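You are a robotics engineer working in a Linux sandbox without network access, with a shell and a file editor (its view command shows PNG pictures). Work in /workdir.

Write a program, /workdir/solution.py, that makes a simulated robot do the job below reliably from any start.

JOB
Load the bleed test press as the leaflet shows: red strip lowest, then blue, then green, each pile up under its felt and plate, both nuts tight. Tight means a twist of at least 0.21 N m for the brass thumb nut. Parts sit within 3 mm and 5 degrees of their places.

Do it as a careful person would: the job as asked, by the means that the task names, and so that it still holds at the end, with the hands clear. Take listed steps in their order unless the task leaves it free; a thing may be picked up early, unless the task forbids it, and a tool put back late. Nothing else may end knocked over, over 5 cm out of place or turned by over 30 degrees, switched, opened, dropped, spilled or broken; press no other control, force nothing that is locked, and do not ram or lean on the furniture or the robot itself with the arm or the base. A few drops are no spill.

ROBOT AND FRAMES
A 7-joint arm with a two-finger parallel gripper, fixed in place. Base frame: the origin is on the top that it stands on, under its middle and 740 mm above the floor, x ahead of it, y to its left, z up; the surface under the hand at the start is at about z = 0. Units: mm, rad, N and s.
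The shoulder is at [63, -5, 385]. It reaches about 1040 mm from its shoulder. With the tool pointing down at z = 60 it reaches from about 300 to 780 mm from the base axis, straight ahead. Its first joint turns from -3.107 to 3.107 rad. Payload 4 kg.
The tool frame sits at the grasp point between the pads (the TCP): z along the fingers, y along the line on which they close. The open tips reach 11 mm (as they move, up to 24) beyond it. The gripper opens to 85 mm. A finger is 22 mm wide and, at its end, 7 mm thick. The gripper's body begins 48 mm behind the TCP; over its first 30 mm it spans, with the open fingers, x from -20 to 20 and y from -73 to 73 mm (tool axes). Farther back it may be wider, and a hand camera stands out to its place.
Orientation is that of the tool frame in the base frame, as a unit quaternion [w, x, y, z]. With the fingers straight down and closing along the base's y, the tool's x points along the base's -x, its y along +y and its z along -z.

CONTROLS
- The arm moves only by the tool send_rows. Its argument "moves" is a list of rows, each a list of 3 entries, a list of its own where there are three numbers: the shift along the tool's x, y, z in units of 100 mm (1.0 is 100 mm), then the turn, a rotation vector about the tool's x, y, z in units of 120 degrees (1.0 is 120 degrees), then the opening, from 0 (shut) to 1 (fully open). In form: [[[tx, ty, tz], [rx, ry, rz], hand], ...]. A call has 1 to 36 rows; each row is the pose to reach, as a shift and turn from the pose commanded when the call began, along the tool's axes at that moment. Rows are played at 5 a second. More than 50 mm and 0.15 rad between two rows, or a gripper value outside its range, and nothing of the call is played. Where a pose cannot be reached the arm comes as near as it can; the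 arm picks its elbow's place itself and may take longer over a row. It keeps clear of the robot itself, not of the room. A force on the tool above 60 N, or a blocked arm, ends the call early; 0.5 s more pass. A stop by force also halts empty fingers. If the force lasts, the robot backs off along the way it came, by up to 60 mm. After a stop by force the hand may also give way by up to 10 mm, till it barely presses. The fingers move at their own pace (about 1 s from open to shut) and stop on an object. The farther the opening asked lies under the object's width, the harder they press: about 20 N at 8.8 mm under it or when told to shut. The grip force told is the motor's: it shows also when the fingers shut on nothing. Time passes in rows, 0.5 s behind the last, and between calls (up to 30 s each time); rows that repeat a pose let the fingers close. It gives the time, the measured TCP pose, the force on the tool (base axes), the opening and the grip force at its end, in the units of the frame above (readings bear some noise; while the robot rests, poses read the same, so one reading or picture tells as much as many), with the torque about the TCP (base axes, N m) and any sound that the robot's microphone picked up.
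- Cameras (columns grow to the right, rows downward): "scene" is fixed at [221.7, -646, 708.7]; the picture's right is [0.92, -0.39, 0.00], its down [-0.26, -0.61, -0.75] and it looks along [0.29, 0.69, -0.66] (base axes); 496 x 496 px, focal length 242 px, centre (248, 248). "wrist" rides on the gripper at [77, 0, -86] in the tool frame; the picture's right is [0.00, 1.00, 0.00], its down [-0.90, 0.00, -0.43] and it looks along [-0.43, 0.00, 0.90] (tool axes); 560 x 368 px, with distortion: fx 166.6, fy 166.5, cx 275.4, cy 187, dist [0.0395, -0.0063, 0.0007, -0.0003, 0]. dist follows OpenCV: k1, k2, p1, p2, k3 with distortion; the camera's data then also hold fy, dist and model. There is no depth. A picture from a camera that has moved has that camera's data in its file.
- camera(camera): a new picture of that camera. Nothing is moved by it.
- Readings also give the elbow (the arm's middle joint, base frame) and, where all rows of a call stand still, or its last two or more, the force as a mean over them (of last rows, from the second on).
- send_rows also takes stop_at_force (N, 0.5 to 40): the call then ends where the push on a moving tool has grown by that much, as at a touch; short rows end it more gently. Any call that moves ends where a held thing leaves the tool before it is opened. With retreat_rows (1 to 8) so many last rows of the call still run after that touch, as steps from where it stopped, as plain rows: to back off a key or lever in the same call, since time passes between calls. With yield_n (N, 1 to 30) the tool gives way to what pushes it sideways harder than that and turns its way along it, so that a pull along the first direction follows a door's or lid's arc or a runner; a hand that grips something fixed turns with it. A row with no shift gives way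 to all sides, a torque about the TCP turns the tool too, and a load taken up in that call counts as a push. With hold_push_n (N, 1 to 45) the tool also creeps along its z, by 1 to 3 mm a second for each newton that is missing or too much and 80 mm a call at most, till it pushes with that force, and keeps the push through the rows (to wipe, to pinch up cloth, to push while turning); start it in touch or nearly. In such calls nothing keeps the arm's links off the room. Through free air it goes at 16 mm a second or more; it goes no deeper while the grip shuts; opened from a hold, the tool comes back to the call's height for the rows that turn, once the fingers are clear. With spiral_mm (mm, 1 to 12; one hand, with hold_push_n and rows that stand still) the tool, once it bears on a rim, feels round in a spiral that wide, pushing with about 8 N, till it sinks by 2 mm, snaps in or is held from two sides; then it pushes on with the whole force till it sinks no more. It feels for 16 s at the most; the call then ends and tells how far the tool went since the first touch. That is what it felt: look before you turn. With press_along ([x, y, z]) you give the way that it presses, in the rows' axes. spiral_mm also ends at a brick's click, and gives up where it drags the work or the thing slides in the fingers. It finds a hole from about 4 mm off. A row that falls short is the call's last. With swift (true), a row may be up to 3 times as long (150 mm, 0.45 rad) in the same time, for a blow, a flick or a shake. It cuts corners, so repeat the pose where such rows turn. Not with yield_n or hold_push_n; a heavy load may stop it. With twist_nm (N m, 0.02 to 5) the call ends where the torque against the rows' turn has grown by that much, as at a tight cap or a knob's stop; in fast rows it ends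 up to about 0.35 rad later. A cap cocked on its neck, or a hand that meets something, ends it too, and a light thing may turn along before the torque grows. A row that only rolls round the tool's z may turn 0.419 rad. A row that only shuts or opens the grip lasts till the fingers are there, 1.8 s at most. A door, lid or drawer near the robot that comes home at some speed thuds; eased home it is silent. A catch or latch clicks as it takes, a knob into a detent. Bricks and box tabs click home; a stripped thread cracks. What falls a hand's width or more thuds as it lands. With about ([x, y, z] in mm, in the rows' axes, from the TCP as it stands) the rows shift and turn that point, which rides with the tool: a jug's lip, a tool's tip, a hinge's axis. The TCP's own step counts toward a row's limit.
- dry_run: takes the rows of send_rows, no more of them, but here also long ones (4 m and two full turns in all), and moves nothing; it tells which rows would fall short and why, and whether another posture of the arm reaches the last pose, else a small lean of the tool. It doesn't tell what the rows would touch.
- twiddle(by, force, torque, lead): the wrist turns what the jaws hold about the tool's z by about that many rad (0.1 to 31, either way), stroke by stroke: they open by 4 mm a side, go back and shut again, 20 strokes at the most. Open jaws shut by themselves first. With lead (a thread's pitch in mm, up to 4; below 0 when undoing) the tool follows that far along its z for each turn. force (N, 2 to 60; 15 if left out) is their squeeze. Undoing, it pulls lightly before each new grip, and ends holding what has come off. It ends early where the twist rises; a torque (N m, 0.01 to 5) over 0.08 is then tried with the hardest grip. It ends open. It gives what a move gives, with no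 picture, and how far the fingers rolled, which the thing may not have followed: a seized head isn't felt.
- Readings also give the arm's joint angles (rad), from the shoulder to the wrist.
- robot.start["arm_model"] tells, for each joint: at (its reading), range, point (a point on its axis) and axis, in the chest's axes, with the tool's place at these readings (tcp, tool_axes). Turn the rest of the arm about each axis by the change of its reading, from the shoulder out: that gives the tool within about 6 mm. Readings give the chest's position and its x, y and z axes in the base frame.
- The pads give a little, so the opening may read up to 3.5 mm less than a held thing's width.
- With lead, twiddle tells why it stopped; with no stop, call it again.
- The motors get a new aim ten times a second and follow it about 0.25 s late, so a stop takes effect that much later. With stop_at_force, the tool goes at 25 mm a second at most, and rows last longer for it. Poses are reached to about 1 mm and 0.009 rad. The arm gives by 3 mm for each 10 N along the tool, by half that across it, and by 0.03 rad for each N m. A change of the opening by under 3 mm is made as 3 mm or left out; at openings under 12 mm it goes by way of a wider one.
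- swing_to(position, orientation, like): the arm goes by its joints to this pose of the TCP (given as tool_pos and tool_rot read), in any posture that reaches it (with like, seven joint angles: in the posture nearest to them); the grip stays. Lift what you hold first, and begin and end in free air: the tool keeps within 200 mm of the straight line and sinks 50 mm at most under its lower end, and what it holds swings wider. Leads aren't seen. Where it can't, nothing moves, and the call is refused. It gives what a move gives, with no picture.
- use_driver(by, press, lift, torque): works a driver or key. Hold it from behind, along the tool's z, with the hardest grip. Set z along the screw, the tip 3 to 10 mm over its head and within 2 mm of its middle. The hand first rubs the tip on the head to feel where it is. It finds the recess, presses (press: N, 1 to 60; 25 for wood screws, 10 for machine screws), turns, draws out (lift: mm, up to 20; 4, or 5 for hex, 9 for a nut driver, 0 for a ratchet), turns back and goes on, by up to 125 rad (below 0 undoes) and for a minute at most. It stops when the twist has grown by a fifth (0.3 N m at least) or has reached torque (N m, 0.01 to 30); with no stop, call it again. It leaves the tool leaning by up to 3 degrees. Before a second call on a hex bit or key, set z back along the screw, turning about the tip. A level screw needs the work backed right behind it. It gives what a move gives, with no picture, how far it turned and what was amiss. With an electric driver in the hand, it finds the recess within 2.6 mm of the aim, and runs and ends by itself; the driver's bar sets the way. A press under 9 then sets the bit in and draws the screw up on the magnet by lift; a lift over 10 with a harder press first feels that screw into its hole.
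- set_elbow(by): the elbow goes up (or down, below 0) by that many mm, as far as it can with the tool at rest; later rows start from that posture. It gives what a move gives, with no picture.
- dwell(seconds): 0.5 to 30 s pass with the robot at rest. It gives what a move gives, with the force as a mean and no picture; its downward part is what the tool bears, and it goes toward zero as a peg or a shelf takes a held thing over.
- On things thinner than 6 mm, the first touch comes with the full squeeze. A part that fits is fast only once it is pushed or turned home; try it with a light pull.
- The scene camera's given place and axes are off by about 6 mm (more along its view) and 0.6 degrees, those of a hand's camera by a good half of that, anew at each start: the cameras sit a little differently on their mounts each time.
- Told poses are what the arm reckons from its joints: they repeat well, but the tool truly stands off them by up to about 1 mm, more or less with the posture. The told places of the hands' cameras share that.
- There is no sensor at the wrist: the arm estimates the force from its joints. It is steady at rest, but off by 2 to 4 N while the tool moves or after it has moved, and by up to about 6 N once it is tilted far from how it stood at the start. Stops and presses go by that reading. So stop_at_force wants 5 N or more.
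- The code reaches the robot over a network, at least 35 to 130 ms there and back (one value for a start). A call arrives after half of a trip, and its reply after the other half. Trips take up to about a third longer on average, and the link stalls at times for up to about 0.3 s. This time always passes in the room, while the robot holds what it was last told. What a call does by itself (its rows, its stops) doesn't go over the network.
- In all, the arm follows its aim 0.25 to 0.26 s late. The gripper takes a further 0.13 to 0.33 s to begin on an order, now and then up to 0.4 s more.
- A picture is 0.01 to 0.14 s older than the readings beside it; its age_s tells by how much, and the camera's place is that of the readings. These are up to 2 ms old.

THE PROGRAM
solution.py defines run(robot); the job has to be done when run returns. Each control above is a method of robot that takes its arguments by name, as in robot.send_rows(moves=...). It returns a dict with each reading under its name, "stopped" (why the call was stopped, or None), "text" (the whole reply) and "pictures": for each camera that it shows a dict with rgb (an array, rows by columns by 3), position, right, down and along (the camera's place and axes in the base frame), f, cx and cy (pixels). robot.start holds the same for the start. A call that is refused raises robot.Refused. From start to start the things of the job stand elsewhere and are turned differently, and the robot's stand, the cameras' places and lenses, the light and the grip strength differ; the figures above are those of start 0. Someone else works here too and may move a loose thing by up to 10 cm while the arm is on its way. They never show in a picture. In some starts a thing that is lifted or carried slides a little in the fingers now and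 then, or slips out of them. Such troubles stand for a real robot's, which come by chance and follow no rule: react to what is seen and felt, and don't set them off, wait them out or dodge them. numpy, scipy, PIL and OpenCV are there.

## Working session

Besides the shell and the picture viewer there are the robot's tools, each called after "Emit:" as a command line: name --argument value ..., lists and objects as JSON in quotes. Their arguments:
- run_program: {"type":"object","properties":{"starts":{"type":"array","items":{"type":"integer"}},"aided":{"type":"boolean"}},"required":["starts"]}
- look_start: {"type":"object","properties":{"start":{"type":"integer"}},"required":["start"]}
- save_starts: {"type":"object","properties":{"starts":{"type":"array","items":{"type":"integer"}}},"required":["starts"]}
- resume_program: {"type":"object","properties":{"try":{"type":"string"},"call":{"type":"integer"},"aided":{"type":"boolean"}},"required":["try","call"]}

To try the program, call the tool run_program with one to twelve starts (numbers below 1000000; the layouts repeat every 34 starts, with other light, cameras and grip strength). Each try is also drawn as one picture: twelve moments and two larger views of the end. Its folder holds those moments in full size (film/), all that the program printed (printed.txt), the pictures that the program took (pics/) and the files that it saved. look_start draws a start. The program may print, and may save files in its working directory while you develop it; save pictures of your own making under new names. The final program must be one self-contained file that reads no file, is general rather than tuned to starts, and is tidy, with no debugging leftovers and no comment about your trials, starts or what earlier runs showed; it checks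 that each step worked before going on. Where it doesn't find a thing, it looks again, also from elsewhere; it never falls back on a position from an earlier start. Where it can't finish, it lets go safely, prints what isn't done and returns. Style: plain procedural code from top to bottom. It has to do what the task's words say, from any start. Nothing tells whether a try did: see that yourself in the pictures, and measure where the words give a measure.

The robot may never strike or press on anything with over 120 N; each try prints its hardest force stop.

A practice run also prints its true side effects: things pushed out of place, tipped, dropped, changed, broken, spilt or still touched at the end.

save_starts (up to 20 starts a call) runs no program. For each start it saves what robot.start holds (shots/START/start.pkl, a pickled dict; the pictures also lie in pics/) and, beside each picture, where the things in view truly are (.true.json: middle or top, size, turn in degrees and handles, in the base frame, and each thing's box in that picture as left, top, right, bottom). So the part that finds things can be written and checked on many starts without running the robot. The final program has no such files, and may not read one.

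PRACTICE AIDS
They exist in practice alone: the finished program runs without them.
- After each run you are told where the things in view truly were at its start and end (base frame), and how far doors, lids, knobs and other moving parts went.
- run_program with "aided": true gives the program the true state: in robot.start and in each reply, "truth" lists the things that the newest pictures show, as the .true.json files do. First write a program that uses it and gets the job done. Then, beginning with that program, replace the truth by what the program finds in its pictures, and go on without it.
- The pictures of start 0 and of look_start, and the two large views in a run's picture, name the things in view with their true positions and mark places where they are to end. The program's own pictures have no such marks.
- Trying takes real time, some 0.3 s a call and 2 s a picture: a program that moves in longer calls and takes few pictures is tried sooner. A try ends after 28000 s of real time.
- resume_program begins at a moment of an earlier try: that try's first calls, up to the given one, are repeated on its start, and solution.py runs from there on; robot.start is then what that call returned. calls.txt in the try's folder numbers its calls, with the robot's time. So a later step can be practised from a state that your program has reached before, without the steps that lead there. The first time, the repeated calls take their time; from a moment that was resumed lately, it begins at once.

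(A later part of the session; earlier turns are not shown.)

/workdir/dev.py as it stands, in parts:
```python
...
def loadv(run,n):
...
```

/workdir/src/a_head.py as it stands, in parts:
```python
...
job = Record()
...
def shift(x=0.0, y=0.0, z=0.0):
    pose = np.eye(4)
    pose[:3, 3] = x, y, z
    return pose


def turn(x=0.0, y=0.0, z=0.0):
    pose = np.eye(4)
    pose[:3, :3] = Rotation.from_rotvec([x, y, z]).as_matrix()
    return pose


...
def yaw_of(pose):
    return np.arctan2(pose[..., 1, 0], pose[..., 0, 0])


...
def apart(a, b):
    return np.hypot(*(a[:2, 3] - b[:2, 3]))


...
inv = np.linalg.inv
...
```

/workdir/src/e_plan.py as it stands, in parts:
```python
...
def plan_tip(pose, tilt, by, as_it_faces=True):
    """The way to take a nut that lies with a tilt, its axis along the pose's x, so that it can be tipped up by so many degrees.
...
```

```bash
cd /workdir && cat src/d_see.py src/d_tfit.py
```

```text
# ---------------------------------------------------------------- pictures

def seat_of(picture):
    pose = shift(*picture["position"])
    pose[:3, :3] = Rotation.from_matrix(np.c_[picture["right"], picture["down"], picture["along"]]).as_matrix()
    return pose


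def as_view(picture, on_hand):
    """A picture with its camera, its colours scaled to the table's. The hand's camera goes by the tool's pose."""
    rgb = picture["rgb"][..., :3].astype(np.float32)
    light = rgb.sum(-1)
    rgb /= np.median(rgb[light >= np.median(light)], axis=0)
    return Record(rgb=rgb, on_hand=on_hand, pose=job.tool if on_hand else seat_of(picture),
                  opening=job.opening if on_hand else None, centre=np.array([picture["cx"], picture["cy"]]),
                  focal=np.array([picture["f"], picture.get("fy", picture["f"])]), dist=picture.get("dist", np.zeros(5)))


def look(camera="wrist"):
    return as_view(job.robot.camera(camera=camera)["pictures"][camera], camera == "wrist")


def camera_pose(view):
    return view.pose @ job.eye if view.on_hand else view.pose


def project(view, points):
    local = carry(inv(camera_pose(view)), points)
    x, y = np.moveaxis(np.clip(local[..., :2] / np.maximum(local[..., 2:], 1e-3), -2.5, 2.5), -1, 0)
    k1, k2, p1, p2, k3 = view.dist
    r2 = x * x + y * y
    gain = 1 + r2 * (k1 + r2 * (k2 + r2 * k3))
    bent = [x * gain + 2 * p1 * x * y + p2 * (r2 + 2 * x * x), y * gain + p1 * (r2 + 2 * y * y) + 2 * p2 * x * y]
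    return np.stack(bent, -1) * view.focal + view.centre


def in_sight(view, points, blocks=()):
    """Which points the picture shows, with neither the fingers nor the blocks in front."""
    pixels = project(view, points)
    seen = np.all((pixels > 4) & (pixels < np.array(view.rgb.shape[1::-1]) - 5), -1)
    if view.opening is not None:
        tip, half = tip_reach(view.opening), min(view.opening / 2, 28)
        front, left, right, palm = project(view, carry(view.pose, np.array(
            [(14, 0, tip), (-11, 1 - half, tip), (-11, half - 1, tip), (20, 0, -56)])))
        across, down = np.moveaxis(pixels, -1, 0)
        seen &= (down < front[1]) | (down < palm[1]) & (across > left[0]) & (across < right[0])
    for pose, half in blocks:
        start = carry(inv(pose), camera_pose(view)[None, :3, 3])
        way = carry(inv(pose), points) - start + 1e-9
        one, other = (-half - start) / way, (half - start) / way
        seen &= np.maximum(np.minimum(one, other).max(-1), 0) > np.minimum(np.maximum(one, other).min(-1), 1)
    return seen


def sample(image, pixels):
    pixels = pixels.astype(np.float32)
    return cv2.remap(image, pixels[..., 0], pixels[..., 1], cv2.INTER_LINEAR, borderMode=cv2.BORDER_REPLICATE)


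def ramp(value, low, high):
    return np.clip((value - low) / (high - low), 0, 1)


def likeness(kind, rgb):
    """How well colours suit a kind of thing, from 0 to 1."""
    light = rgb.mean(-1)
    red, green, blue = np.moveaxis(rgb / (3 * light[..., None] + 0.1), -1, 0)
    if kind == "red strip":
        return ramp(red - np.maximum(green, blue), 0.04, 0.14)
    if kind == "green strip":
        return ramp(green - np.maximum(red, blue), 0.015, 0.06)
    if kind in ("blue strip", "bar"):
        return ramp(blue - np.maximum(red, green), 0.04, 0.09)
    if kind == "nut":
        return ramp(np.minimum(red, green) - blue, 0.04, 0.11)
    if kind == "plate":
        return ramp(green - red, 0.012, 0.026) * ramp(blue - green, 0.06, 0.04) * ramp(light, 0.4, 0.55)
    if kind == "fingers":
        return ramp(light, 0.8, 0.5)
    return ramp(light, 0.55, 0.8) * ramp(np.abs(green - red), 0.03, 0.018) * ramp(np.abs(blue - red), 0.08, 0.05)


# ---------------------------------------------------------------- finding things roughly

def from_above(views, kind, centre, span, height, blocks):
    """Maps, in 2 mm cells of a level plane, of the likeness to a kind and of the direction of edges."""
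    steps = np.arange(-span, span + 1, 2.0)
    points = np.stack(np.broadcast_arrays(centre[0] + steps, centre[1] + steps[:, None], height), -1)
    weight = 1e-3
    total = weight * np.reshape([likeness(kind, np.ones(3)), 0, 0], (3, 1, 1))  # what no view shows counts as bare table
    for view in views:
        rgb = sample(view.rgb, project(view, points))
        seen = in_sight(view, points[::3, ::3], blocks).astype(np.float32)
        seen = cv2.resize(seen, rgb.shape[:2]) / np.sum((points - camera_pose(view)[:3, 3]) ** 2, -1) * 1e6
        dx, dy = (cv2.Sobel(rgb, -1, *order) / 8 for order in ((1, 0), (0, 1)))
        xx, yy, xy = (cv2.GaussianBlur((a * b).sum(-1), (0, 0), 0.8) for a, b in ((dx, dx), (dy, dy), (dx, dy)))
        energy = xx + yy + 0.001
        total = total + seen * np.array([likeness(kind, rgb), (xx - yy) / energy, 2 * xy / energy])
        weight = weight + seen
    return points, (total / weight).astype(np.float32)


def match(maps, kind, yaw):
    """How well a thing at this yaw suits each cell: its colour inside, none of it around, and edges on its outline."""
    length, width = KINDS[kind].rim[:2]
    steps = np.arange(-(length // 4 + 12), length // 4 + 13) * 2.0
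    u = np.abs(steps * np.cos(yaw) + steps[:, None] * np.sin(yaw))
    v = np.abs(steps[:, None] * np.cos(yaw) - steps * np.sin(yaw))
    out = np.hypot(u, v) - length / 2 if kind == "nut" else np.maximum(u - length / 2, v - width / 2)
    inside, around = out < -1, (out > 1) & (out < 8)
    colour = inside / inside.sum() - around / around.sum() * (kind != "press")
    colour = cv2.filter2D(maps[0], -1, colour)
    if kind == "nut":
        return colour
    outline = 0
    for a, b, _ in [KINDS[kind].rim] + [PRESS_MARK] * (kind == "press"):
        outline = outline + 1.5 * ramp(np.abs(u - a / 2), 3, 0) * (v < b / 2) - ramp(np.abs(v - b / 2), 3, 0) * (u < a / 2)
    edges = cv2.filter2D(np.cos(2 * yaw) * maps[1] + np.sin(2 * yaw) * maps[2], -1, outline / np.abs(outline).sum())
    return edges * (0.5 + 0.5 * colour) if kind == "press" else colour * (0.6 + 0.4 * edges)


def spot(views, kind, centre, span, underside, blocks=(), count=1):
    """The best places for a kind of thing around a centre, as (score, pose)."""
    length, width, height = KINDS[kind].size
    points, maps = from_above(views, kind, centre, span + length // 2 + 10, underside + height, blocks)
    yaws = [0.0] if kind == "nut" else np.radians(np.arange(0, 180, 4))
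    scores = np.array([match(maps, kind, yaw) for yaw in yaws])
    best = np.where(np.linalg.norm(points[..., :2] - centre[:2], axis=-1) <= span, scores.max(0), -1)
    found = []
    for _ in range(count):
        cell = np.unravel_index(np.argmax(best), best.shape)
        pose = shift(*points[cell][:2], underside) @ turn(z=yaws[np.argmax(scores[:, cell[0], cell[1]])])
        found.append((best[cell], pose))
        local = np.abs(carry(inv(pose), points))
        best[(local[..., 0] < 0.9 * length) & (local[..., 1] < 0.9 * width)] = -1
    return found


# ---------------------------------------------------------------- measuring things closely
# An outline is a table of points and their directions; it runs clockwise round a thing, seen from above.

def line(start, end, count, margin=0.08):
    way = np.subtract(end, start)
    return np.array([np.r_[start + part * way, way / np.linalg.norm(way)] for part in np.linspace(margin, 1 - margin, count)])


def rectangle(length, width, z):
    corners = [(x * length / 2, y * width / 2, z) for x, y in ((-1, 1), (1, 1), (1, -1), (-1, -1), (-1, 1))]
    return np.vstack([line(start, end, count) for start, end, count in zip(corners, corners[1:], (12, 8, 12, 8))])


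def circle(x, z, radius, count, sense=1):
    angles = np.arange(count) * 2 * np.pi / count
    return np.array([(x + radius * c, radius * s, z, sense * s, -sense * c, 0) for c, s in zip(np.cos(angles), np.sin(angles))])


def finger_outline():
    """The edges of the fully open finger tips, in the tool frame."""
    front, rear, inner, outer, tip = FINGER
    corners = [(rear, inner, tip - 32), (rear, inner, tip), (front, inner, tip), (front, outer, tip), (front, outer, tip - 10)]
    one = np.vstack([line(start, end, count, 0.25) for start, end, count in zip(corners, corners[1:], (6, 5, 6, 3))])
    return np.vstack([one, one * [1, -1, 1, -1, 1, -1]])


def outline(kind, camera):
    """A thing's rim as seen from a point of its frame, and the holes or drawn lines within it."""
    if kind == "fingers":
        return finger_outline(), []
    spec = KINDS[kind]
    if kind == "press":
        return rectangle(*spec.rim), [rectangle(*PRESS_MARK)] * (not job.stacked)
    rows, lower = (circle(0, z, length / 2, 24) if kind == "nut" else rectangle(length, width, z)
                   for length, width, z in (spec.rim, (*spec.size[:2], spec.foot)))
    facing = np.cross(rows[:, 3:], camera - rows[:, :3])[:, 2] > 0
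    rows[facing] = lower[facing]
    return rows, [circle(x, z, 4.4, 10, -1) for x, z in spec.holes]


def edges_in(view, kind, pose, blocks):
    """The points of a thing's outline that a view shows, with their outward normals in the picture."""
    rim, within = outline(kind, (inv(pose) @ camera_pose(view))[:3, 3])
    rows = np.vstack([rim] + within)
    points = carry(pose, rows[:, :3])
    seen = in_sight(view, points, blocks)
    along = project(view, carry(pose, rows[:, :3] + 0.1 * rows[:, 3:])) - project(view, points)
    across = along[:, ::-1] * [1, -1] / (np.linalg.norm(along, axis=1)[:, None] + 1e-9)
    sides = np.round(np.arctan2(rows[:, 4], rows[:, 3]) / (np.pi / 2)) % 4
    return Record(view=view, kind=kind, points=rows[seen, :3], across=across[seen], sides=sides[seen],
                  on_rim=(np.arange(len(rows)) < len(rim))[seen])


def seek_edges(edges, pose, reach):
    """Near each point of an outline, note the pixel of the clearest edge, best one at which the thing's colour ends."""
    pixels, across = project(edges.view, carry(pose, edges.points)), edges.across
    offsets = np.arange(-reach - 2.5, reach + 2.6, 0.25)
    normal = pixels[:, None] + offsets[:, None] * across[:, None]
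    profile = np.mean([sample(edges.view.rgb, normal + k * (across[:, ::-1] * [1, -1])[:, None]) for k in (-1.5, -0.5, 0.5, 1.5)], 0)
    step = 4 * np.linalg.norm(gaussian_filter1d(profile, 2.4, axis=1, order=1), axis=-1)
    ridge = 16 * gaussian_filter1d(profile.mean(-1), 3, axis=1, order=2)
    strength = np.where(edges.on_rim[:, None] | (edges.kind != "press"), step, ridge)
    alike = likeness(edges.kind, profile)
    ending = np.maximum(alike[:, 2:-18] - alike[:, 18:-2], 0) * (edges.kind != "press")
    before, at, after = strength[:, 9:-11], strength[:, 10:-10], strength[:, 11:-9]
    peaks = (at >= before) & (at >= after) & (at > 0.012)
    best = np.arange(len(at)), np.argmax(peaks * at * (0.4 + ending), 1)
    between = 0.125 * (before - after)[best] / np.minimum((before - 2 * at + after)[best], -1e-9)
    edges.found, edges.coloured = peaks[best], alike[:, :8].max(1) > 0.2
    edges.pixels = pixels + ((offsets[10:-10][best[1]] + between) * edges.found)[:, None] * across


def misfit(edges, pose):
    off = np.sum((project(edges.view, carry(pose, edges.points)) - edges.pixels) * edges.across, 1)
    return np.where(edges.found, off, 2.0)


def fit(views, kind, pose, slack, blocks=(), reaches=(3, 2, 1.5), fingers=None):
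    """Fit a thing's outline to the edges in the views.

    slack is how far each of its three shifts and three turns (degrees) may be off. With a view of the fingers,
    the hand camera's seat is fitted as well. share is the part of the ends, or of the sides, that lies on edges;
    merit is less than that where a side lacks the thing's colour.
    """
    scale = np.r_[slack, np.array([4, 4, 6, 0.3, 0.3, 0.3]) * (fingers is not None)] * np.tile(DEGREES, 2)
    free, values, eye = scale > 0, np.zeros(12), job.eye
    for reach in reaches:
        outlines = [edges_in(view, kind, pose @ nudge(values[:6]), blocks) for view in views]
        outlines = [edges for edges in outlines if len(edges.points)]
        for edges in outlines:
            seek_edges(edges, pose @ nudge(values[:6]), reach)
        if sum(edges.found.sum() for edges in outlines) < 8:
            return Record(pose=pose, share=0.0, merit=0.0)
        hand = [] if fingers is None else [edges_in(fingers, "fingers", np.eye(4), ())] * 4
        for edges in hand:
            seek_edges(edges, np.eye(4), reach)

        def errors(guess):
            values[free] = guess * scale[free]
            job.eye = eye @ nudge(values[6:])
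            now = pose @ nudge(values[:6])
            return np.concatenate([misfit(edges, now) for edges in outlines] + [misfit(edges, np.eye(4)) for edges in hand])

        def cost(guess):
            error = errors(guess) / 0.55
            return np.r_[np.sign(error) * np.sqrt(np.log1p(error ** 2)), guess]

        error = errors(least_squares(cost, values[free] / scale[free]).x)
    sides, on_rim, coloured = (np.concatenate([getattr(edges, name) for edges in outlines]) for name in ("sides", "on_rim", "coloured"))
    close = np.abs(error[:len(sides)]) < 0.9
    share = min(close[sides % 2 == k].sum() / max(np.sum(sides % 2 == k), 4) for k in (0, 1))
    colour = min([1.0] + [1.5 * coloured[group].mean() for group in ((sides == k) & on_rim for k in range(4)) if group.sum() > 3])
    return Record(pose=pose @ nudge(values[:6]), share=share, merit=share * colour)


def best_outline(views, kind, pose, spread, blocks=()):
    """Of many poses spread about a given one, close in on that whose outline lies best on the views' edges."""
    outlines = [edges for edges in (edges_in(view, kind, pose, blocks) for view in views) if len(edges.points)]
    if not outlines:
        return pose
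    random = np.random.default_rng(0)
    sixes = random.normal(size=(3000, 6)) * spread * DEGREES
    for blur in (1.6, 1.4, 1.2, 1.0, 0.8, 0.8):
        poses, score = pose @ nudge(sixes), -1.2 * np.log1p(np.sum((sixes / (spread * DEGREES + 1e-9)) ** 2, 1) / 2)
        for edges in outlines:
            soft = cv2.GaussianBlur(edges.view.rgb, (0, 0), blur)
            alike = cv2.GaussianBlur(likeness(kind, edges.view.rgb), (0, 0), blur)
            pixels, step = project(edges.view, carry(poses, edges.points)), blur * edges.across
            slope = np.linalg.norm(sample(soft, pixels + step / 2) - sample(soft, pixels - step / 2), axis=-1)
            ending = sample(alike, pixels - step) - sample(alike, pixels + step)
            score = score + (slope / (slope + 0.04) + 0.8 * ending) @ (1.0 + 0.5 * (edges.sides % 2))
        best = sixes[np.argsort(-score)[:25]]
        scatter = random.normal(size=(800, 25)) @ (best - best.mean(0)) / 8 + random.normal(size=(800, 6)) * spread * DEGREES * (blur - 0.7) / 3
        sixes = np.vstack([best, np.repeat(best, 32, 0) + scatter])
    return pose @ nudge(best[0])


def match_nut(view, pose):
    """How well the edges of a nut, drawn at a pose, match those in a view, and the pixel of its head's middle."""
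    camera, middle = camera_pose(view), project(view, carry(pose, np.array([[0, 0, NUT_RESTS[0]]])))[0]
    zoom = 3 * distance(camera, pose) / view.focal[0]
    rgb = cv2.warpAffine(view.rgb, np.c_[zoom * np.eye(2), 80 - zoom * middle], (160, 160), flags=cv2.INTER_CUBIC)
    brass = likeness("nut", rgb) * np.sqrt(np.abs(rgb[..., 0]))
    drawing = np.zeros((116, 116), np.float32)
    for radius, heights, shade in NUT_FROM_HEAD if (inv(pose) @ camera)[2, 3] > NUT_RESTS[0] else NUT_FROM_COLLAR:
        pixels = project(view, carry(pose, np.vstack([circle(0, z, radius, 24)[:, :3] for z in heights])))
        cv2.fillConvexPoly(drawing, cv2.convexHull(np.int32(zoom * (pixels - middle) + 58.5)), shade)
    images = brass / (np.percentile(brass[50:110, 50:110], 80) + 0.01), cv2.GaussianBlur(drawing, (0, 0), 0.7 * zoom)
    slopes = [(cv2.Sobel(image, -1, 1, 0) ** 2 + cv2.Sobel(image, -1, 0, 1) ** 2) * zoom ** 2 for image in images]
    scores = cv2.matchTemplate(*(np.float32(slope / (slope + 0.4)) for slope in slopes), cv2.TM_CCOEFF_NORMED)
    _, score, _, place = cv2.minMaxLoc(scores)
    return score, middle + np.subtract(place, 22) / zoom


def fit_nut(views, head):
    """The pose of a nut that stands, leans, or lies on its rim or head, with the middle of its head near a point."""
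    ways = [(tilt, turn(z=yaw) @ turn(y=np.radians(tilt)) @ shift(z=-NUT_RESTS[0]))
            for tilt in NUT_RESTS for yaw in np.radians(range(0, 360 if tilt % 180 else 1, 10))]
    tilt, way = max(ways, key=lambda found: sum(match_nut(view, shift(*head) @ found[1])[0] for view in views))
    pixels = np.array([match_nut(view, shift(*head) @ way)[1] for view in views])
    x, y, z = least_squares(lambda point: np.ravel([project(view, point[None])[0] for view in views] - pixels), head, loss="cauchy").x
    return shift(x, y, z if z > NUT_RESTS[tilt] + 3 else NUT_RESTS[tilt]) @ way


def find_leaflet(views):
    """The foot of the leaflet: it leans back beside the press, in the plane that shows its drawings."""
    along, up = np.arange(-450, 451, 6.0), np.arange(6, 190, 6.0)[:, None]
    sheet = np.stack(np.broadcast_arrays(along, 0, up), -1)
    lights = [cv2.GaussianBlur(np.minimum(view.rgb.mean(-1), 1.3), (0, 0), 1.2) for view in views]

    def contrast(light, seen):
        mean = cv2.GaussianBlur(light * seen, (0, 0), 4) / (cv2.GaussianBlur(seen, (0, 0), 4) + 1e-6)
        return np.float32(np.tanh(6 * (light - mean)) * seen)

    ink = np.any([(np.abs(along - x) < width / 2) & (np.abs(up - z) < height / 2) for x, z, width, height in DRAWINGS], 0)
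    pattern = contrast(1.0 - 0.3 * ink, np.ones(ink.shape))[:, np.abs(along) < 210]

    def best_along(foot):
        points = carry(foot @ turn(x=-LEAFLET_LEAN), sheet)
        seen = np.array([in_sight(view, points) for view in views], float)
        light = np.sum(seen * [sample(light, project(view, points)) for view, light in zip(views, lights)], 0)
        scores = cv2.matchTemplate(contrast(light / (seen.sum(0) + 1e-6), seen.max(0)), pattern, cv2.TM_CCORR)[0]
        return scores.max(), foot @ shift(6 * (np.argmax(scores) - len(scores) // 2))

    feet = [job.press @ turn(z=side) @ shift(y=y) @ turn(z=np.radians(yaw))
            for side in (0, np.pi) for y in range(120, 321, 10) for yaw in range(-15, 16, 5)]
    foot = max(map(best_along, feet), key=lambda found: found[0])[1]
    feet = [foot @ shift(y=y) @ turn(z=np.radians(yaw)) for y in range(-9, 10, 3) for yaw in range(-4, 5)]
    return max(map(best_along, feet), key=lambda found: found[0])[1]
```

```bash
cd /workdir && cat src/z_debug.py x2.py; cat rel.py; cat sv.py; ls runs | tail -30
```

```text
# ======================= DEBUG (development builds only)
import pickle, time, inspect, traceback
np.set_printoptions(precision=1, suppress=True, linewidth=200)
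DBG = Record(views=[], t=0, truth=[], reply=None, events=[], log=open('log.txt', 'w'), rng=None)
NM = {'red carpet strip': 'red strip', 'blue carpet strip': 'blue strip', 'green carpet strip': 'green strip', 'white felt pad': 'felt', 'clear press plate': 'plate', 'blue pressure bar': 'bar', 'brass thumb nut': 'nut', 'bleed test press': 'press'}
def fp(p): return '(%.1f %.1f %.1f y%.1f t%.1f)' % (*p[:3, 3], np.degrees(yaw_of(p)), np.degrees(np.arccos(min(1, abs(p[2, 2])))) if p is job.tool else np.degrees(np.arccos(np.clip(p[2, 2], -1, 1))))
def near(kind, pose):
    if kind not in KINDS: return ''
    c = (pose @ shift(z=KINDS[kind].size[2] / 2))[:3, 3]
    T = [t for t in DBG.truth if NM.get(t['name']) == kind]
    if not T: return ''
    t = min(T, key=lambda t: np.linalg.norm(t['centre'] - c))
    d = pose[:3, :3].T @ (c - t['centre'])
    return 'err[%.1f %.1f z%.1f y%.1f] tilt %s' % (d[0], d[1], c[2] - t['centre'][2] + {'bar': 8, 'press': 46}.get(kind, 0), 0 if kind == 'nut' else np.degrees(wrap(yaw_of(pose) - np.radians(t['yaw']), np.pi)), t['tilt'])
def say(*a): print('%6.1f' % DBG.t, *a, flush=True, file=DBG.log)
def by(n=2): return inspect.stack()[n].function
_note = note
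def note(reply):
    DBG.t = reply['t']; DBG.reply = reply; r = _note(reply)
    if reply['stopped'] and 'torque asked' not in reply['stopped'] or 'out of reach' in reply['text']: say('  STOP', str(reply['stopped'])[:60], fp(job.tool), 'F', reply['ft_force'], 'T', reply['ft_torque'][2], 'op', reply['opening'], 'REACH' * ('out of reach' in reply['text']), [f.function for f in inspect.stack()[3:5]])
    if 'fingers rolled' in reply['text']: say('  TW', reply['text'].split('fingers rolled')[-1][:22].replace('\n', ' '), 'ASKED' * ('torque asked' in (reply['stopped'] or '')), 'th %.0f' % np.degrees(wrap(yaw_of(job.press) - yaw_of(job.tool), np.pi)))
    for k in reply:
        if 'sound' in k or 'heard' in k: say('  SOUND', reply[k])
    return r
def look(camera='wrist'):
    r = job.robot.camera(camera=camera); pic = r['pictures'][camera]; DBG.truth = r.get('truth', [])
    rec = dict(pic=pic, opening=job.opening if camera == 'wrist' else None, tool=job.tool, truth=DBG.truth, t=DBG.t, by=[f.function for f in inspect.stack()[1:7]], job={k: v for k, v in vars(job).items() if k != 'robot'})
    rec['pic'] = dict(pic, rgb=cv2.imencode('.png', pic['rgb'])[1])
    pickle.dump(rec, open('v%03d.pkl' % len(DBG.views), 'wb')); DBG.views.append(1)
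    v = as_view(pic, camera == 'wrist'); v.n = len(DBG.views) - 1
    return v
_fit = fit
def fit(views, kind, pose, *a, **k):
    r = _fit(views, kind, pose, *a, **k)
    who = [f.function for f in inspect.stack()[1:4] if f.function not in ('see_part', 'see_press', '<listcomp>')][0]
    if who not in ('search_near', 'see_stray', '<genexpr>') or r.merit > 0.5: say('  fit', who, kind, 'v', getattr(views[-1], 'n', '?'), fp(r.pose), 's%.2f m%.2f' % (r.share, r.merit), near(kind, r.pose))
    return r
def wrapf(name, report):
    f = globals()[name]
    def g(*a, **k):
        r = f(*a, **k); report(r, *a, **k); return r
    globals()[name] = g
wrapf('spot', lambda r, views, kind, centre, span, *a: span > 200 and say('  spot', kind, ' '.join('%.2f(%d,%d)' % (s, *p[:2, 3]) for s, p in r)))
wrapf('plan_move', lambda r, part, seat: say('PLAN', part.kind, 'NONE' if r.cost == np.inf else 'cost %.0f lean %.0f along %.0f side %d' % (r.cost, np.degrees(np.arcsin(-r.grasp[0, 2])), (r.grasp @ shift(z=22))[0, 3], r.sidestep), fp(part.pose)))
wrapf('travel', lambda r, pose, joints=None, *a: (not r or joints is not None and np.abs(joints - job.joints).max() > 0.15) and say('  TRAVEL', r, fp(pose), 'want', joints, 'got', job.joints))
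wrapf('measure_hold', lambda r, view, part: say('  hold', fp(job.tool @ inv(part.grasp)), near(part.kind, job.tool @ inv(part.grasp)), 'tip %.1f op %.1f' % (tip_height(part.kind, part.grasp), job.opening)))
wrapf('find_leaflet', lambda r, views: say('  leaflet', fp(r @ shift(y=96)), [(t['centre'], t['yaw']) for t in DBG.truth if t['name'] == 'leaflet'], 'eye', job.eye[:3, 3]))
wrapf('tighten', lambda r, x, tw: say('NUT', x, tw, r, 'q', job.joints, nut_truth(x) if DBG.truth else ''))
wrapf('work_down', lambda r, part, place, h, *a: (r is None or apart(r, place) > 0.1) and say('WORK', h, None if r is None else (inv(place) @ r)[:2, 3]))
wrapf('pick_up', lambda r, part, seat: say('PICK', part.kind, r, 'op', job.opening, 'grip', DBG.reply['grip_force'], 'tip %.1f' % tip_height(part.kind, part.grasp) if r else ''))
wrapf('put_in', lambda r, part, seat: say('PUT', part.kind, r))
wrapf('lies_right', lambda r, part, seat: r or say('ASKEW', part.kind))
wrapf('find_again', lambda r, part, views: (say('FOUND', part.kind, fp(part.pose), near(part.kind, part.pose)), DBG.events.append('%s@%d' % (part.kind, DBG.t))))
wrapf('survey_press', lambda r: say('SURVEY', fp(job.press), near('press', job.press)))
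wrapf('see_top', lambda r, views, w: r.strayed and say('TOP ASKEW', fp(r.pose)))
def nut_truth(x):
    look(); p = (job.press @ shift(x))[:2, 3]
    return [(t['centre'][2], t['yaw']) for t in DBG.truth if 'nut' in t['name'] and np.linalg.norm(t['centre'][:2] - p) < 9], [t['yaw'] for t in DBG.truth if t['name'] == 'bleed test press']
def nut_report(r, views, point):
    if r is None: return say('NUTSEARCH none')
    T = sorted([t for t in DBG.truth if 'nut' in t['name']], key=lambda t: np.linalg.norm(t['centre'] - r[:3, 3]))
    say('NUTSEARCH', (r @ shift(z=8))[:3, 3], 'tilt %.0f az %.0f' % (np.degrees(np.arccos(r[2, 2])), np.degrees(np.arctan2(r[1, 2], r[0, 2]))), 'TRUE', [(t['centre'], t['tilt']) for t in T[:1]], 'v', len(DBG.views) - 1)
wrapf('search_nut', nut_report)
wrapf('take', lambda r, part, pose, plan: by(2) == 'tip_up' and say('TAKE', r, 'op', job.opening, 'lean %.0f' % np.degrees(np.arcsin(-plan.grasp[0, 2])), 'off', (inv(plan.grasp) @ part.grasp)[:3, 3]))
wrapf('set_down', lambda r, part, plan: say('SETDOWN', part.kind, 'cost %.0f' % plan.cost, fp(part.pose), 'planned', fp(plan.path[3] @ inv(part.grasp))))
_run = run
def run(robot):
    DBG.rng = np.random.default_rng(int(abs(robot.start['tool_pos'][0] * 10 + robot.start['pictures']['wrist']['rgb'].sum())))
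    try:
        _run(robot)
    except Exception: print(traceback.format_exc()[-700:])
    print('t=%d' % DBG.t, *DBG.events)

def _run(robot):
    job.robot, job.arm = robot, read_arm_model(robot.start)
    note(robot.start)
    job.eye = inv(job.tool) @ seat_of(robot.start["pictures"]["wrist"])
    job.press = job.leaflet = job.held = None
    job.parts, job.boards, job.nutted = [], [], {}
    job.stacked, job.level = 0, KINDS["press"].size[2]
    take_stock(find_press() + look_about())
    seat = shift(POST_X, 0, 95)
    part = choose('nut', seat); part.home = None
    drops = 0
    while DBG.t < 620:
        if part.pose[2, 2] < 0.9:
            tip_up(part)
        elif pick_up(part, seat):
            drops += 1
            if drops % 2 == 0:
                plan = plan_place('nut', seat, part.grasp); travel(plan.path[0], plan.joints, load_balls('nut', part.grasp))
            move(job.tool @ shift(z=24) @ turn(y=DBG.rng.uniform(-0.6, 0.6)) @ shift(z=-24))
            holding(part); set_jaws(60); say('DROP', fp(part.pose))
        let_go(); rise(175); set_jaws(85)
        point = part.pose[:3, 3]
        found = search_near(look_round(point, 175), 'nut', point)
        part.pose = found if found is not None else search_widely('nut')
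# rel.py RUN [starts]: in-press parts' true offsets from the press, at each change
from dev import *
run=int(sys.argv[1]); starts=list(map(int,sys.argv[2:])) or sorted(int(d.split('start')[1]) for d in glob.glob(f'runs/{run:03d}_*'))
for s in starts:
    P=None; last={}; out=[]; P0=None
    for n in range(len(glob.glob(rundir((run,s))+'/v*.pkl'))):
        r=pickle.load(open(rundir((run,s))+f'/v{n:03d}.pkl','rb')); T=r['truth']
        pr=[t for t in T if t['name']=='bleed test press']
        if not pr: continue
        P=shift(*pr[0]['centre'][:2])@turn(z=np.radians(pr[0]['yaw']))
        if P0 is None: P0=P
        d=six_of(inv(P0)@P)/DEGREES
        if np.hypot(*d[:2])>2.1 or abs(d[5])>1.5: out.append('[v%d t%d PRESS %.0f %.0f y%.0f]'%(n,r['t'],d[0],d[1],d[5])); P0=P
        for t in T:
            k=NM.get(t['name'])
            if k and ('strip' in k or k=='felt'):
                o=(inv(P)@np.r_[t['centre'],1])[:3]
                if np.hypot(*o[:2])<40 and o[2]<90:
                    key=(k[:4],round((o[2]-20)/20)); y=wrap(t['yaw']-pr[0]['yaw'],180)
                    if key not in last or np.hypot(*(o[:2]-last[key][:2]))>1.5:
                        last[key]=o; out.append('%s%d v%d(%.0f %.0f y%.0f)%s'%(key[0],o[2],n,o[0],o[1],y,'!' if np.hypot(*o[:2])>2.4 else ''))
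    print(s,' '.join(out))
# sv.py run start n n n : sheet of views
from dev import *
run=(int(sys.argv[1]),int(sys.argv[2]))
ims=[]
for n in map(int,sys.argv[3:]):
    v=loadv(run,n); im=np.ascontiguousarray(v.raw); cv2.putText(im,f'{n} {v.t} {v.by[0]}',(2,12),0,0.45,(255,255,0),1); ims.append(im)
sheet(ims,'pics/a.png',3 if len(ims)>4 else 2)
021_start11
021_start12
021_start13
021_start14
021_start18
021_start2
021_start4
021_start5
021_start6
021_start7
021_start8
022_start11
023_start11
024_start11
025_start0
025_start1
025_start11
025_start15
025_start16
025_start17
025_start19
025_start20
025_start21
025_start22
025_start3
025_start9
026_start11
026_start20
026_start23
026_start3
```

```bash
cd /workdir && cat runs/026_start11/log.txt | grep -v spot | cut -c1-220 | head -90; cat dev.py
```

```text
  23.5   fit seat_camera fingers v 0 (1.5 -1.0 -5.6 y0.1 t0.0) s1.00 m1.00 
  23.5   fit find_press press v 3 (430.4 250.1 0.0 y0.1 t0.0) s0.80 m0.80 err[0.4 0.1 z0.0 y0.1] tilt 0
  41.9   fit find_press press v 7 (430.5 250.0 0.0 y0.0 t0.0) s0.94 m0.94 err[0.5 -0.0 z0.0 y0.0] tilt 0
  41.9   leaflet (442.1 556.2 0.0 y-8.0 t0.0) [([440.0, 550.0, 133.0], -5.0)] eye [ 74.6   1.9 -79.8]
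  60.3 PLAN nut cost 0 lean -0 along 0 side 0 (342.4 360.1 0.0 y0.0 t0.0)
  60.3 PLAN nut cost 0 lean -0 along 0 side 0 (434.4 122.1 0.0 y0.0 t0.0)
  79.4 PLAN nut cost 0 lean -0 along 0 side 0 (342.4 360.1 0.0 y0.0 t0.0)
  82.8   fit locate nut v 11 (342.3 360.7 0.0 y0.0 t0.0) s0.81 m0.81 err[0.3 0.7 z0.0 y0.0] tilt 0
  82.8 PLAN nut cost 0 lean -0 along 0 side 0 (342.3 360.7 0.0 y0.0 t0.0)
  85.6   fit locate nut v 12 (341.9 360.2 0.0 y0.0 t0.0) s0.89 m0.89 err[-0.1 0.2 z0.0 y0.0] tilt 0
  93.7 PICK nut True op 27.5 grip 22.5 tip 2.9
  97.0   SOUND thud
  97.0 DROP (340.0 359.5 132.4 y59.9 t20.4)
 136.3 NUTSEARCH [363.2 393.1   8. ] tilt 180 az 0 TRUE [([363.0, 393.0, 8.0], 180)] v 17
 177.7 SETDOWN nut cost 4 (500.4 0.6 0.5 y-29.8 t0.1) planned (500.6 0.0 0.0 y-30.0 t0.0)
 216.1 NUTSEARCH [493.5   4.6   8. ] tilt 180 az 0 TRUE [([493.0, 5.0, 8.0], 180)] v 22
 264.5 SETDOWN nut cost 4 (501.4 1.3 0.6 y-30.1 t0.2) planned (500.6 0.0 0.0 y-30.0 t0.0)
 302.4 NUTSEARCH [498.9   1.4  14. ] tilt 90 az -30 TRUE [([499.0, 1.0, 14.0], 90)] v 27
 348.3 SETDOWN nut cost 3 (501.0 -0.5 1.3 y29.9 t0.2) planned (500.6 0.0 -0.0 y30.0 t0.0)
 386.1 NUTSEARCH [500.9  -0.3   8. ] tilt 0 az 0 TRUE [([501.0, 0.0, 8.0], 0)] v 32
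 388.8 PLAN nut cost 0 lean -0 along 0 side 0 (500.9 -0.3 0.0 y0.0 t0.0)
 389.9   fit locate nut v 33 (501.2 -0.2 0.0 y0.0 t0.0) s0.75 m0.75 err[0.2 -0.2 z0.0 y0.0] tilt 0
 389.9 PLAN nut cost 0 lean -0 along 0 side 0 (501.2 -0.2 0.0 y0.0 t0.0)
 392.8   fit locate nut v 34 (500.8 -0.3 0.0 y0.0 t0.0) s0.78 m0.78 err[-0.2 -0.3 z0.0 y0.0] tilt 0
 403.9 PICK nut True op 27.5 grip 22.6 tip 2.6
 408.8   SOUND thud
 408.8 DROP (489.7 131.9 132.0 y0.2 t20.7)
 446.2 NUTSEARCH [485.2 132.7   8. ] tilt 0 az 0 TRUE [([485.0, 133.0, 8.0], 0)] v 39
 448.8 PLAN nut cost 0 lean -0 along 0 side 0 (485.2 132.7 0.0 y0.0 t0.0)
 449.7   fit locate nut v 40 (485.2 132.7 0.0 y0.0 t0.0) s0.75 m0.75 err[0.2 -0.3 z0.0 y0.0] tilt 0
 449.7 PLAN nut cost 0 lean -0 along 0 side 0 (485.2 132.7 0.0 y0.0 t0.0)
 452.4   fit locate nut v 41 (485.1 132.7 0.0 y0.0 t0.0) s0.69 m0.69 err[0.1 -0.3 z0.0 y0.0] tilt 0
 461.3 PICK nut True op 26.8 grip 25.7 tip 2.8
 464.4   SOUND thud
 464.4 DROP (486.4 134.9 132.8 y30.2 t21.3)
 502.8 NUTSEARCH [481.3 135.3  10.6] tilt 41 az -140 TRUE [([481.0, 135.0, 11.0], 45)] v 46
 534.5   TRAVEL True (494.9 0.0 163.1 y0.0 t159.8) want [-0.   0.5 -0.   2.2  0.   0.   0. ] got [ 0.   0.5  0.   2.2 -0.3  0.   0.3]
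 546.1 SETDOWN nut cost 0 (501.3 0.7 0.8 y0.1 t0.5) planned (500.6 0.0 -0.0 y0.0 t0.0)
 584.1 NUTSEARCH [504.7   3.3  10.6] tilt 41 az 180 TRUE [([505.0, 3.0, 11.0], 46)] v 51
 628.2 SETDOWN nut cost 0 (500.6 -0.4 1.6 y0.1 t0.3) planned (500.6 0.0 0.0 y0.0 t0.0)
 667.4 NUTSEARCH [503.7  -0.2  10.6] tilt 41 az 180 TRUE [([504.0, 0.0, 11.0], 46)] v 56
import sys,time,os,glob,pickle
os.environ['OMP_NUM_THREADS']='1'
exec(''.join(open(f).read() for f in sorted(glob.glob('/workdir/src/[a-y]_*.py'))))
from kin0 import truth
np.set_printoptions(precision=2,suppress=True,linewidth=200)
NM={'red carpet strip':'red strip','blue carpet strip':'blue strip','green carpet strip':'green strip','white felt pad':'felt','clear press plate':'plate','blue pressure bar':'bar','brass thumb nut':'nut','bleed test press':'press'}
PT=lambda t:shift(*t['centre'][:2],t['foot_top_z'][0])@turn(z=np.radians(t['yaw']))
def rundir(run): return glob.glob(f'/workdir/runs/{run:03d}_*' if isinstance(run,int) else f'/workdir/runs/{run[0]:03d}_start{run[1]}')[0]
def loadv(run,n):
    r=pickle.load(open(rundir(run)+f'/v{n:03d}.pkl','rb'))
    if r['pic']['rgb'].ndim<3: r['pic']['rgb']=cv2.imdecode(r['pic']['rgb'],-1)
    for k,v in r['job'].items(): setattr(job,k,v)
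    job.tool=r['tool']
    if r['opening'] is not None: job.opening=r['opening']
    if np.linalg.norm(job.eye[:3,3])<40: job.eye=EYES.get(rundir(run),shift(76.8,0,-85.8)@turn(y=np.radians(-25.48))@turn(z=np.pi/2))
    v=as_view(r['pic'],r['opening'] is not None); v.raw=r['pic']['rgb'][...,:3]; v.truth=r['truth']; v.by=r['by']; v.t=r['t']; v.n=n
    return v
def crop(v,kind,pose,S=6,marks=True,pad=14,extra=None):
    L,W,H=KINDS[kind].size
    box=np.array([(x*L/2,y*W/2,z) for x in(-1,1) for y in (-1,1) for z in (0,H)])
    px=project(v,carry(pose,box)); lo=np.maximum(px.min(0)-pad,0).astype(int); hi=np.minimum(px.max(0)+pad,v.raw.shape[1::-1]).astype(int)
    im=cv2.resize(np.ascontiguousarray(v.raw[lo[1]:hi[1],lo[0]:hi[0]]),None,fx=S,fy=S,interpolation=cv2.INTER_CUBIC)
    if marks:
        pts=edges_in(v,kind,pose,()).points if extra is None else extra
        for p in project(v,carry(pose,pts)):
            cv2.circle(im,tuple(((p-lo+0.5)*S).astype(int)),1,(255,255,0),-1)
    cv2.putText(im,str(v.n),(2,12),0,0.45,(255,255,255),1)
    return im
def sheet(ims,out,cols=2):
    h=max(i.shape[0] for i in ims);w=max(i.shape[1] for i in ims)
    rows=-(-len(ims)//cols);M=np.zeros((rows*h,cols*w,3),np.uint8)
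    for k,i in enumerate(ims): M[k//cols*h:k//cols*h+i.shape[0],k%cols*w:k%cols*w+i.shape[1]]=i
    cv2.imwrite(out,M[...,::-1])
def tpose(v,kind,near=None):
    T=[t for t in v.truth if NM.get(t['name'])==kind]
    if near is not None: T.sort(key=lambda t:np.linalg.norm(np.array(t['centre'])-near[:3]))
    t=T[0]; return shift(*t['centre'][:2],t['centre'][2]-KINDS[kind].size[2]/2-{'bar':8,'press':46}.get(kind,0))@turn(z=np.radians(t['yaw']))
EYES=pickle.load(open('/workdir/eyes.pkl','rb')) if os.path.exists('/workdir/eyes.pkl') else {}
```

```bash
cd /workdir && for s in 3 20 23; do echo == $s; grep -E "NUTSEARCH|DROP|SETDOWN|STOP|spot nut" runs/026_start$s/log.txt | cut -c1-200; done
```

```text
== 3
  62.3   spot nut 0.89(393,58) 0.85(323,16) 0.05(471,-235) 0.04(179,-235) 0.04(345,-237)
  98.4   STOP None (387.6 55.2 155.9 y-0.3 t18.5) F [1.9, -0.4, -0.2] T 0.03 op 27.7 REACH ['_run', 'run']
 100.2 DROP (396.7 55.3 129.9 y-0.3 t18.3)
 140.5 NUTSEARCH [399.3  50.7   8. ] tilt 0 az 0 TRUE [([408.0, -33.0, 8.0], 0)] v 17
 184.1 NUTSEARCH [408.5 -33.1   8. ] tilt 0 az 0 TRUE [([408.0, -33.0, 8.0], 0)] v 23
 206.1 DROP (488.7 32.2 132.1 y-0.2 t10.7)
 244.3 NUTSEARCH [363.4  10.4  84.2] tilt 90 az -90 TRUE [([323.0, 15.0, 8.0], 0)] v 30
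 285.1 NUTSEARCH none
 319.3   spot nut 0.88(323,16) 0.75(403,214) 0.05(487,-287) 0.04(381,-235) 0.04(343,-235) 0.04(259,-235)
 319.3   spot nut 0.57(327,20) 0.55(403,212) 0.04(489,-293) 0.04(375,-217) 0.03(337,-217) 0.03(327,-21)
 362.2 NUTSEARCH [401.9 216.   14. ] tilt 90 az -60 TRUE [([402.0, 215.0, 14.0], 90)] v 47
 404.4 NUTSEARCH [401.8 216.   14. ] tilt 90 az -60 TRUE [([402.0, 215.0, 14.0], 90)] v 52
 431.8 NUTSEARCH [402.1 215.9  14. ] tilt 90 az -60 TRUE [([402.0, 215.0, 14.0], 90)] v 56
 457.0 NUTSEARCH [402.2 215.8  14. ] tilt 90 az -60 TRUE [([402.0, 215.0, 14.0], 90)] v 60
 496.8 NUTSEARCH [402.  216.1  14. ] tilt 90 az -60 TRUE [([402.0, 215.0, 14.0], 90)] v 65
 524.4 NUTSEARCH [402.  215.9  14. ] tilt 90 az -60 TRUE [([402.0, 215.0, 14.0], 90)] v 69
 555.4 NUTSEARCH [401.7 215.7  14. ] tilt 90 az -60 TRUE [([402.0, 215.0, 14.0], 90)] v 74
 583.0 NUTSEARCH [402.1 216.   14. ] tilt 90 az -60 TRUE [([402.0, 215.0, 14.0], 90)] v 78
 614.5 NUTSEARCH [402.  215.9  14. ] tilt 90 az -60 TRUE [([402.0, 215.0, 14.0], 90)] v 83
 642.2 NUTSEARCH [402.2 216.   14. ] tilt 90 az -60 TRUE [([402.0, 215.0, 14.0], 90)] v 87
== 20
  66.1   spot nut 0.83(11,-484) 0.82(103,-406) 0.04(-184,-360) 0.04(81,-578) 0.03(-182,-180)
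 102.3 DROP (102.2 -405.3 131.9 y-90.2 t24.7)
 142.6 NUTSEARCH [ 104.3 -409.3    8. ] tilt 0 az 0 TRUE [([104.0, -409.0, 8.0], 0)] v 17
 161.2   STOP None (81.9 -362.5 155.7 y-90.4 t24.2) F [-0.4, 0.4, -0.4] T -0.33 op 27.5 REACH ['_run', 'run']
 163.2 DROP (81.9 -373.1 131.6 y-90.4 t24.2)
 203.2 NUTSEARCH [  67.  -414.3    8. ] tilt 180 az 0 TRUE [([67.0, -414.0, 8.0], 180)] v 24
 248.4 SETDOWN nut cost 4 (59.2 -429.4 0.6 y-59.9 t0.2) planned (59.5 -429.4 -0.0 y-60.2 t0.0)
 287.8 NUTSEARCH [  54.  -430.2   14. ] tilt 90 az -60 TRUE [([54.0, -430.0, 14.0], 90)] v 29
 337.8 SETDOWN nut cost 0 (-50.8 -499.0 0.6 y-90.3 t0.2) planned (-50.8 -498.9 0.0 y-90.2 t0.0)
 377.8 NUTSEARCH [ -50.9 -499.6    8. ] tilt 0 az 0 TRUE [([-51.0, -500.0, 8.0], 0)] v 34
 398.3 DROP (-50.5 -497.8 132.2 y-90.1 t20.5)
 438.2 NUTSEARCH [ -49.9 -505.4    8. ] tilt 0 az 0 TRUE [([-50.0, -505.0, 8.0], 0)] v 41
 460.1 DROP (81.7 -372.2 132.0 y-90.2 t11.6)
 499.6 NUTSEARCH [  43.5 -397.8    8. ] tilt 180 az 0 TRUE [([44.0, -398.0, 8.0], 180)] v 48
 547.4 SETDOWN nut cost 4 (59.8 -428.9 0.9 y-60.3 t0.1) planned (59.5 -429.4 -0.0 y-60.2 t0.0)
 587.1 NUTSEARCH [  55.7 -428.3   14. ] tilt 90 az -60 TRUE [([56.0, -429.0, 14.0], 90)] v 53
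 636.0 SETDOWN nut cost 0 (-49.8 -498.7 0.4 y-90.4 t0.3) planned (-50.8 -498.9 -0.0 y-90.2 t0.0)
 676.1 NUTSEARCH [ -50.1 -498.6    8. ] tilt 0 az 0 TRUE [([-50.0, -499.0, 8.0], 0)] v 58
== 23
  60.7   spot nut 0.86(501,1) 0.82(421,-6) 0.05(263,-184) 0.05(473,-186) 0.05(407,-184)
  98.6 DROP (501.9 0.5 131.7 y-0.2 t32.3)
 137.8 NUTSEARCH [531.7   2.    8. ] tilt 180 az 0 TRUE [([531.0, 2.0, 8.0], 180)] v 17
 185.7 SETDOWN nut cost 3 (500.4 -50.0 0.8 y29.9 t0.3) planned (500.9 -50.0 0.0 y29.9 t0.0)
 224.2 NUTSEARCH [497.2 -46.9  14. ] tilt 90 az 30 TRUE [([496.0, -46.0, 14.0], 90)] v 22
 269.3 SETDOWN nut cost 3 (501.3 4.7 -0.1 y29.8 t0.1) planned (500.9 5.0 -0.0 y29.9 t0.0)
 306.2 NUTSEARCH [501.4   5.1   8. ] tilt 0 az 0 TRUE [([500.0, 5.0, 8.0], 0)] v 27
 328.6 DROP (490.0 82.1 132.2 y-0.3 t24.0)
 367.1 NUTSEARCH [492.5  63.7   8. ] tilt 0 az 0 TRUE [([491.0, 64.0, 8.0], 0)] v 34
 385.5 DROP (490.7 63.7 131.8 y0.0 t5.2)
 409.6 NUTSEARCH none
 442.8   spot nut 0.89(421,-6) 0.85(273,193) 0.04(203,-184) 0.04(381,-186) 0.04(467,-184) 0.04(407,-186)
 442.8   spot nut 0.63(279,193) 0.60(423,0) 0.04(215,-168) 0.04(407,-168) 0.04(461,-168) 0.03(495,-238)
 484.5 NUTSEARCH [275.2 196.6  14. ] tilt 90 az -150 TRUE [([274.0, 195.0, 14.0], 90)] v 53
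 526.3 NUTSEARCH [275.3 196.9  14. ] tilt 90 az -150 TRUE [([274.0, 195.0, 14.0], 90)] v 58
 568.0 NUTSEARCH [275.3 196.8  14. ] tilt 90 az -150 TRUE [([274.0, 195.0, 14.0], 90)] v 63
 609.8 NUTSEARCH [275.3 196.   14. ] tilt 90 az -160 TRUE [([274.0, 195.0, 14.0], 90)] v 68
 651.5 NUTSEARCH [275.4 196.7  14. ] tilt 90 az -150 TRUE [([274.0, 195.0, 14.0], 90)] v 73
```

```bash
cd /workdir && cat > t31.py <<'E'
from dev import *
for s,n,c,az in ((3,47,(401.9,216,14),-60),(23,53,(275.2,196.6,14),-150)):
    v=loadv((26,s),n)
    print(s,'press',job.press[:3,3],np.degrees(yaw_of(job.press)),'rel',(inv(job.press)@np.r_[c,1])[:3])
    for p in job.parts: print('  ',p.kind,p.pose[:3,3],np.degrees(yaw_of(p.pose)).round(), (inv(p.pose)@np.r_[c,1])[:3])
    axis=np.array([np.cos(np.radians(az)),np.sin(np.radians(az)),0])
    lying=shift(*(np.array(c)+3*axis))@shift(z=-14)@turn(z=np.radians(az))
    for by in (90,45,0):
        print(by,[round(plan_tip(lying@turn(z=np.radians(off)),90,by).cost,1) for off in (0,15,-15,26,-26,45,-45,60,-60,90)])
E
python3 t31.py; python3 sv.py 26 3 44 45 46 47
```

```text
3 press [430.5 150.3   0. ] -0.24755050646825888 rel [-28.88  65.58  14.  ]
   bar [425.11 272.16   0.  ] 32.0 [-49.44 -35.32  14.  ]
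   blue strip [622.11 187.16  17.  ] 4.0 [-217.66   44.14   -3.  ]
   felt [746.11 193.16  17.  ] 4.0 [-341.78   46.8    -3.  ]
   felt [750.11 115.16  17.  ] 4.0 [-340.33  124.89   -3.  ]
   felt [752.11  37.16  17.  ] 4.0 [-336.88  202.84   -3.  ]
   green strip [628.11  33.16  17.  ] 4.0 [-212.9   198.18   -3.  ]
   nut [323.11  16.16   0.  ] 0.0 [ 78.79 199.84  14.  ]
   plate [195.11 112.16  17.  ] 4.0 [213.53  89.17  -3.  ]
   plate [189.11 200.16  17.  ] 4.0 [213.38   0.96  -3.  ]
   plate [201.11  22.16  17.  ] 4.0 [213.82 179.37  -3.  ]
   red strip [624.11 109.16  17.  ] 4.0 [-214.22  122.09   -3.  ]
90 [np.float64(inf), np.float64(inf), np.float64(inf), np.float64(inf), np.float64(inf), np.float64(inf), np.float64(inf), np.float64(inf), np.float64(inf), np.float64(inf)]Traceback (most recent call last):
  File "/workdir/t31.py", line 9, in <module>
    print(by,[round(plan_tip(lying@turn(z=np.radians(off)),90,by).cost,1) for off in (0,15,-15,26,-26,45,-45,60,-60,90)])
                    ~~~~~~~~^^^^^^^^^^^^^^^^^^^^^^^^^^^^^^^^^^^^^
  File "<string>", line 757, in plan_tip
KeyError: 45
```

View /workdir/pics/a.png

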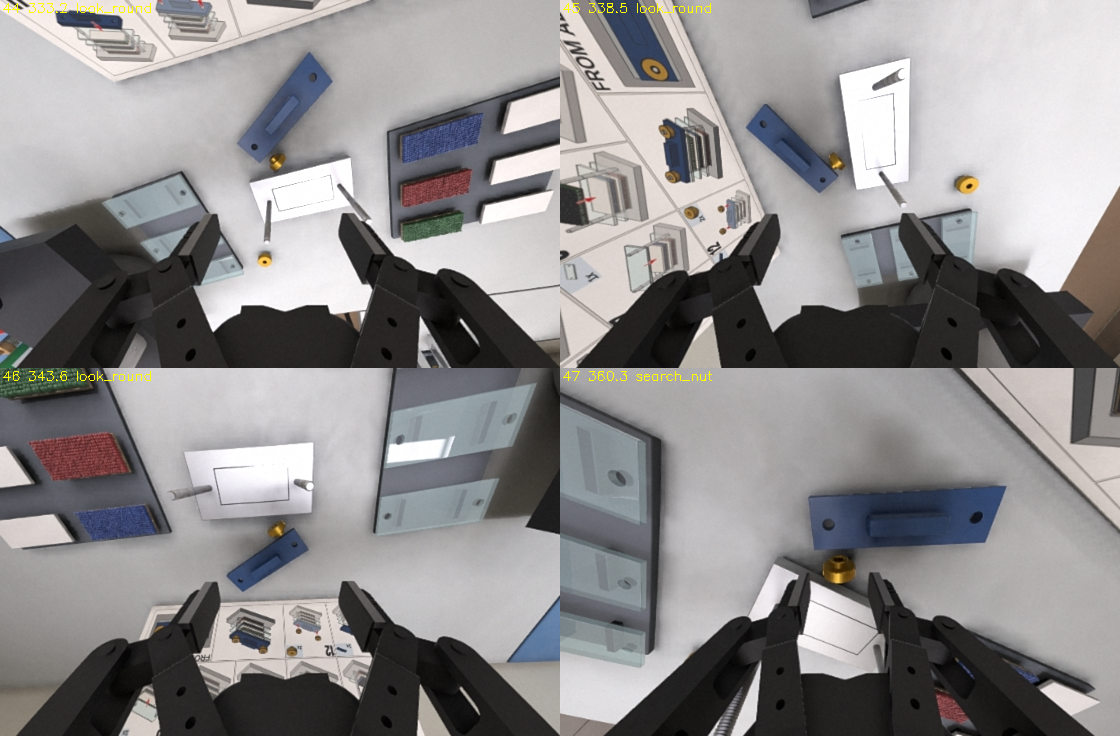

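```bash
cd /workdir && cat > t31.py <<'E'
from dev import *
for s,n,c,az in ((3,47,(401.9,216,14),-60),(23,53,(275.2,196.6,14),-150)):
    v=loadv((26,s),n)
    print(s,'press',job.press[:3,3],np.degrees(yaw_of(job.press)),'rel',(inv(job.press)@np.r_[c,1])[:3])
    print([ (inv(b[0])@np.r_[c,1])[:2].round() for b in job.boards if apart(b[0],shift(*c))<130])
    job.parts=[p for p in job.parts if p.kind=='nut']; job.stacked=10; job.level=88
    axis=np.array([np.cos(np.radians(az)),np.sin(np.radians(az)),0])
    lying=shift(*(np.array(c)+3*axis))@shift(z=-14)@turn(z=np.radians(az))
    for by in (90,0):
        print(by,[float(round(plan_tip(lying@turn(z=np.radians(off)),90,by).cost,1)) for off in (0,15,-15,26,-26,45,-45,60,-60,90)])
E
python3 t31.py; python3 sv.py 26 23 50 51 52 53
```

```text
3 press [430.5 150.3   0. ] -0.24755050646825888 rel [-28.88  65.58  14.  ]
[]
90 [inf, inf, inf, inf, inf, inf, inf, inf, inf, inf]
0 [inf, inf, 12.8, inf, 6.3, inf, 11.5, inf, inf, inf]
23 press [431.12 200.03   0.  ] -0.055076894868674495 rel [-155.92   -3.58   14.  ]
[array([ 79., -31.]), array([77., 59.])]
90 [inf, inf, inf, inf, inf, inf, inf, inf, 16.1, inf]
0 [6.2, 6.1, 6.4, 6.2, 11.6, 6.5, 7.1, 6.8, 7.7, 8.0]
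```

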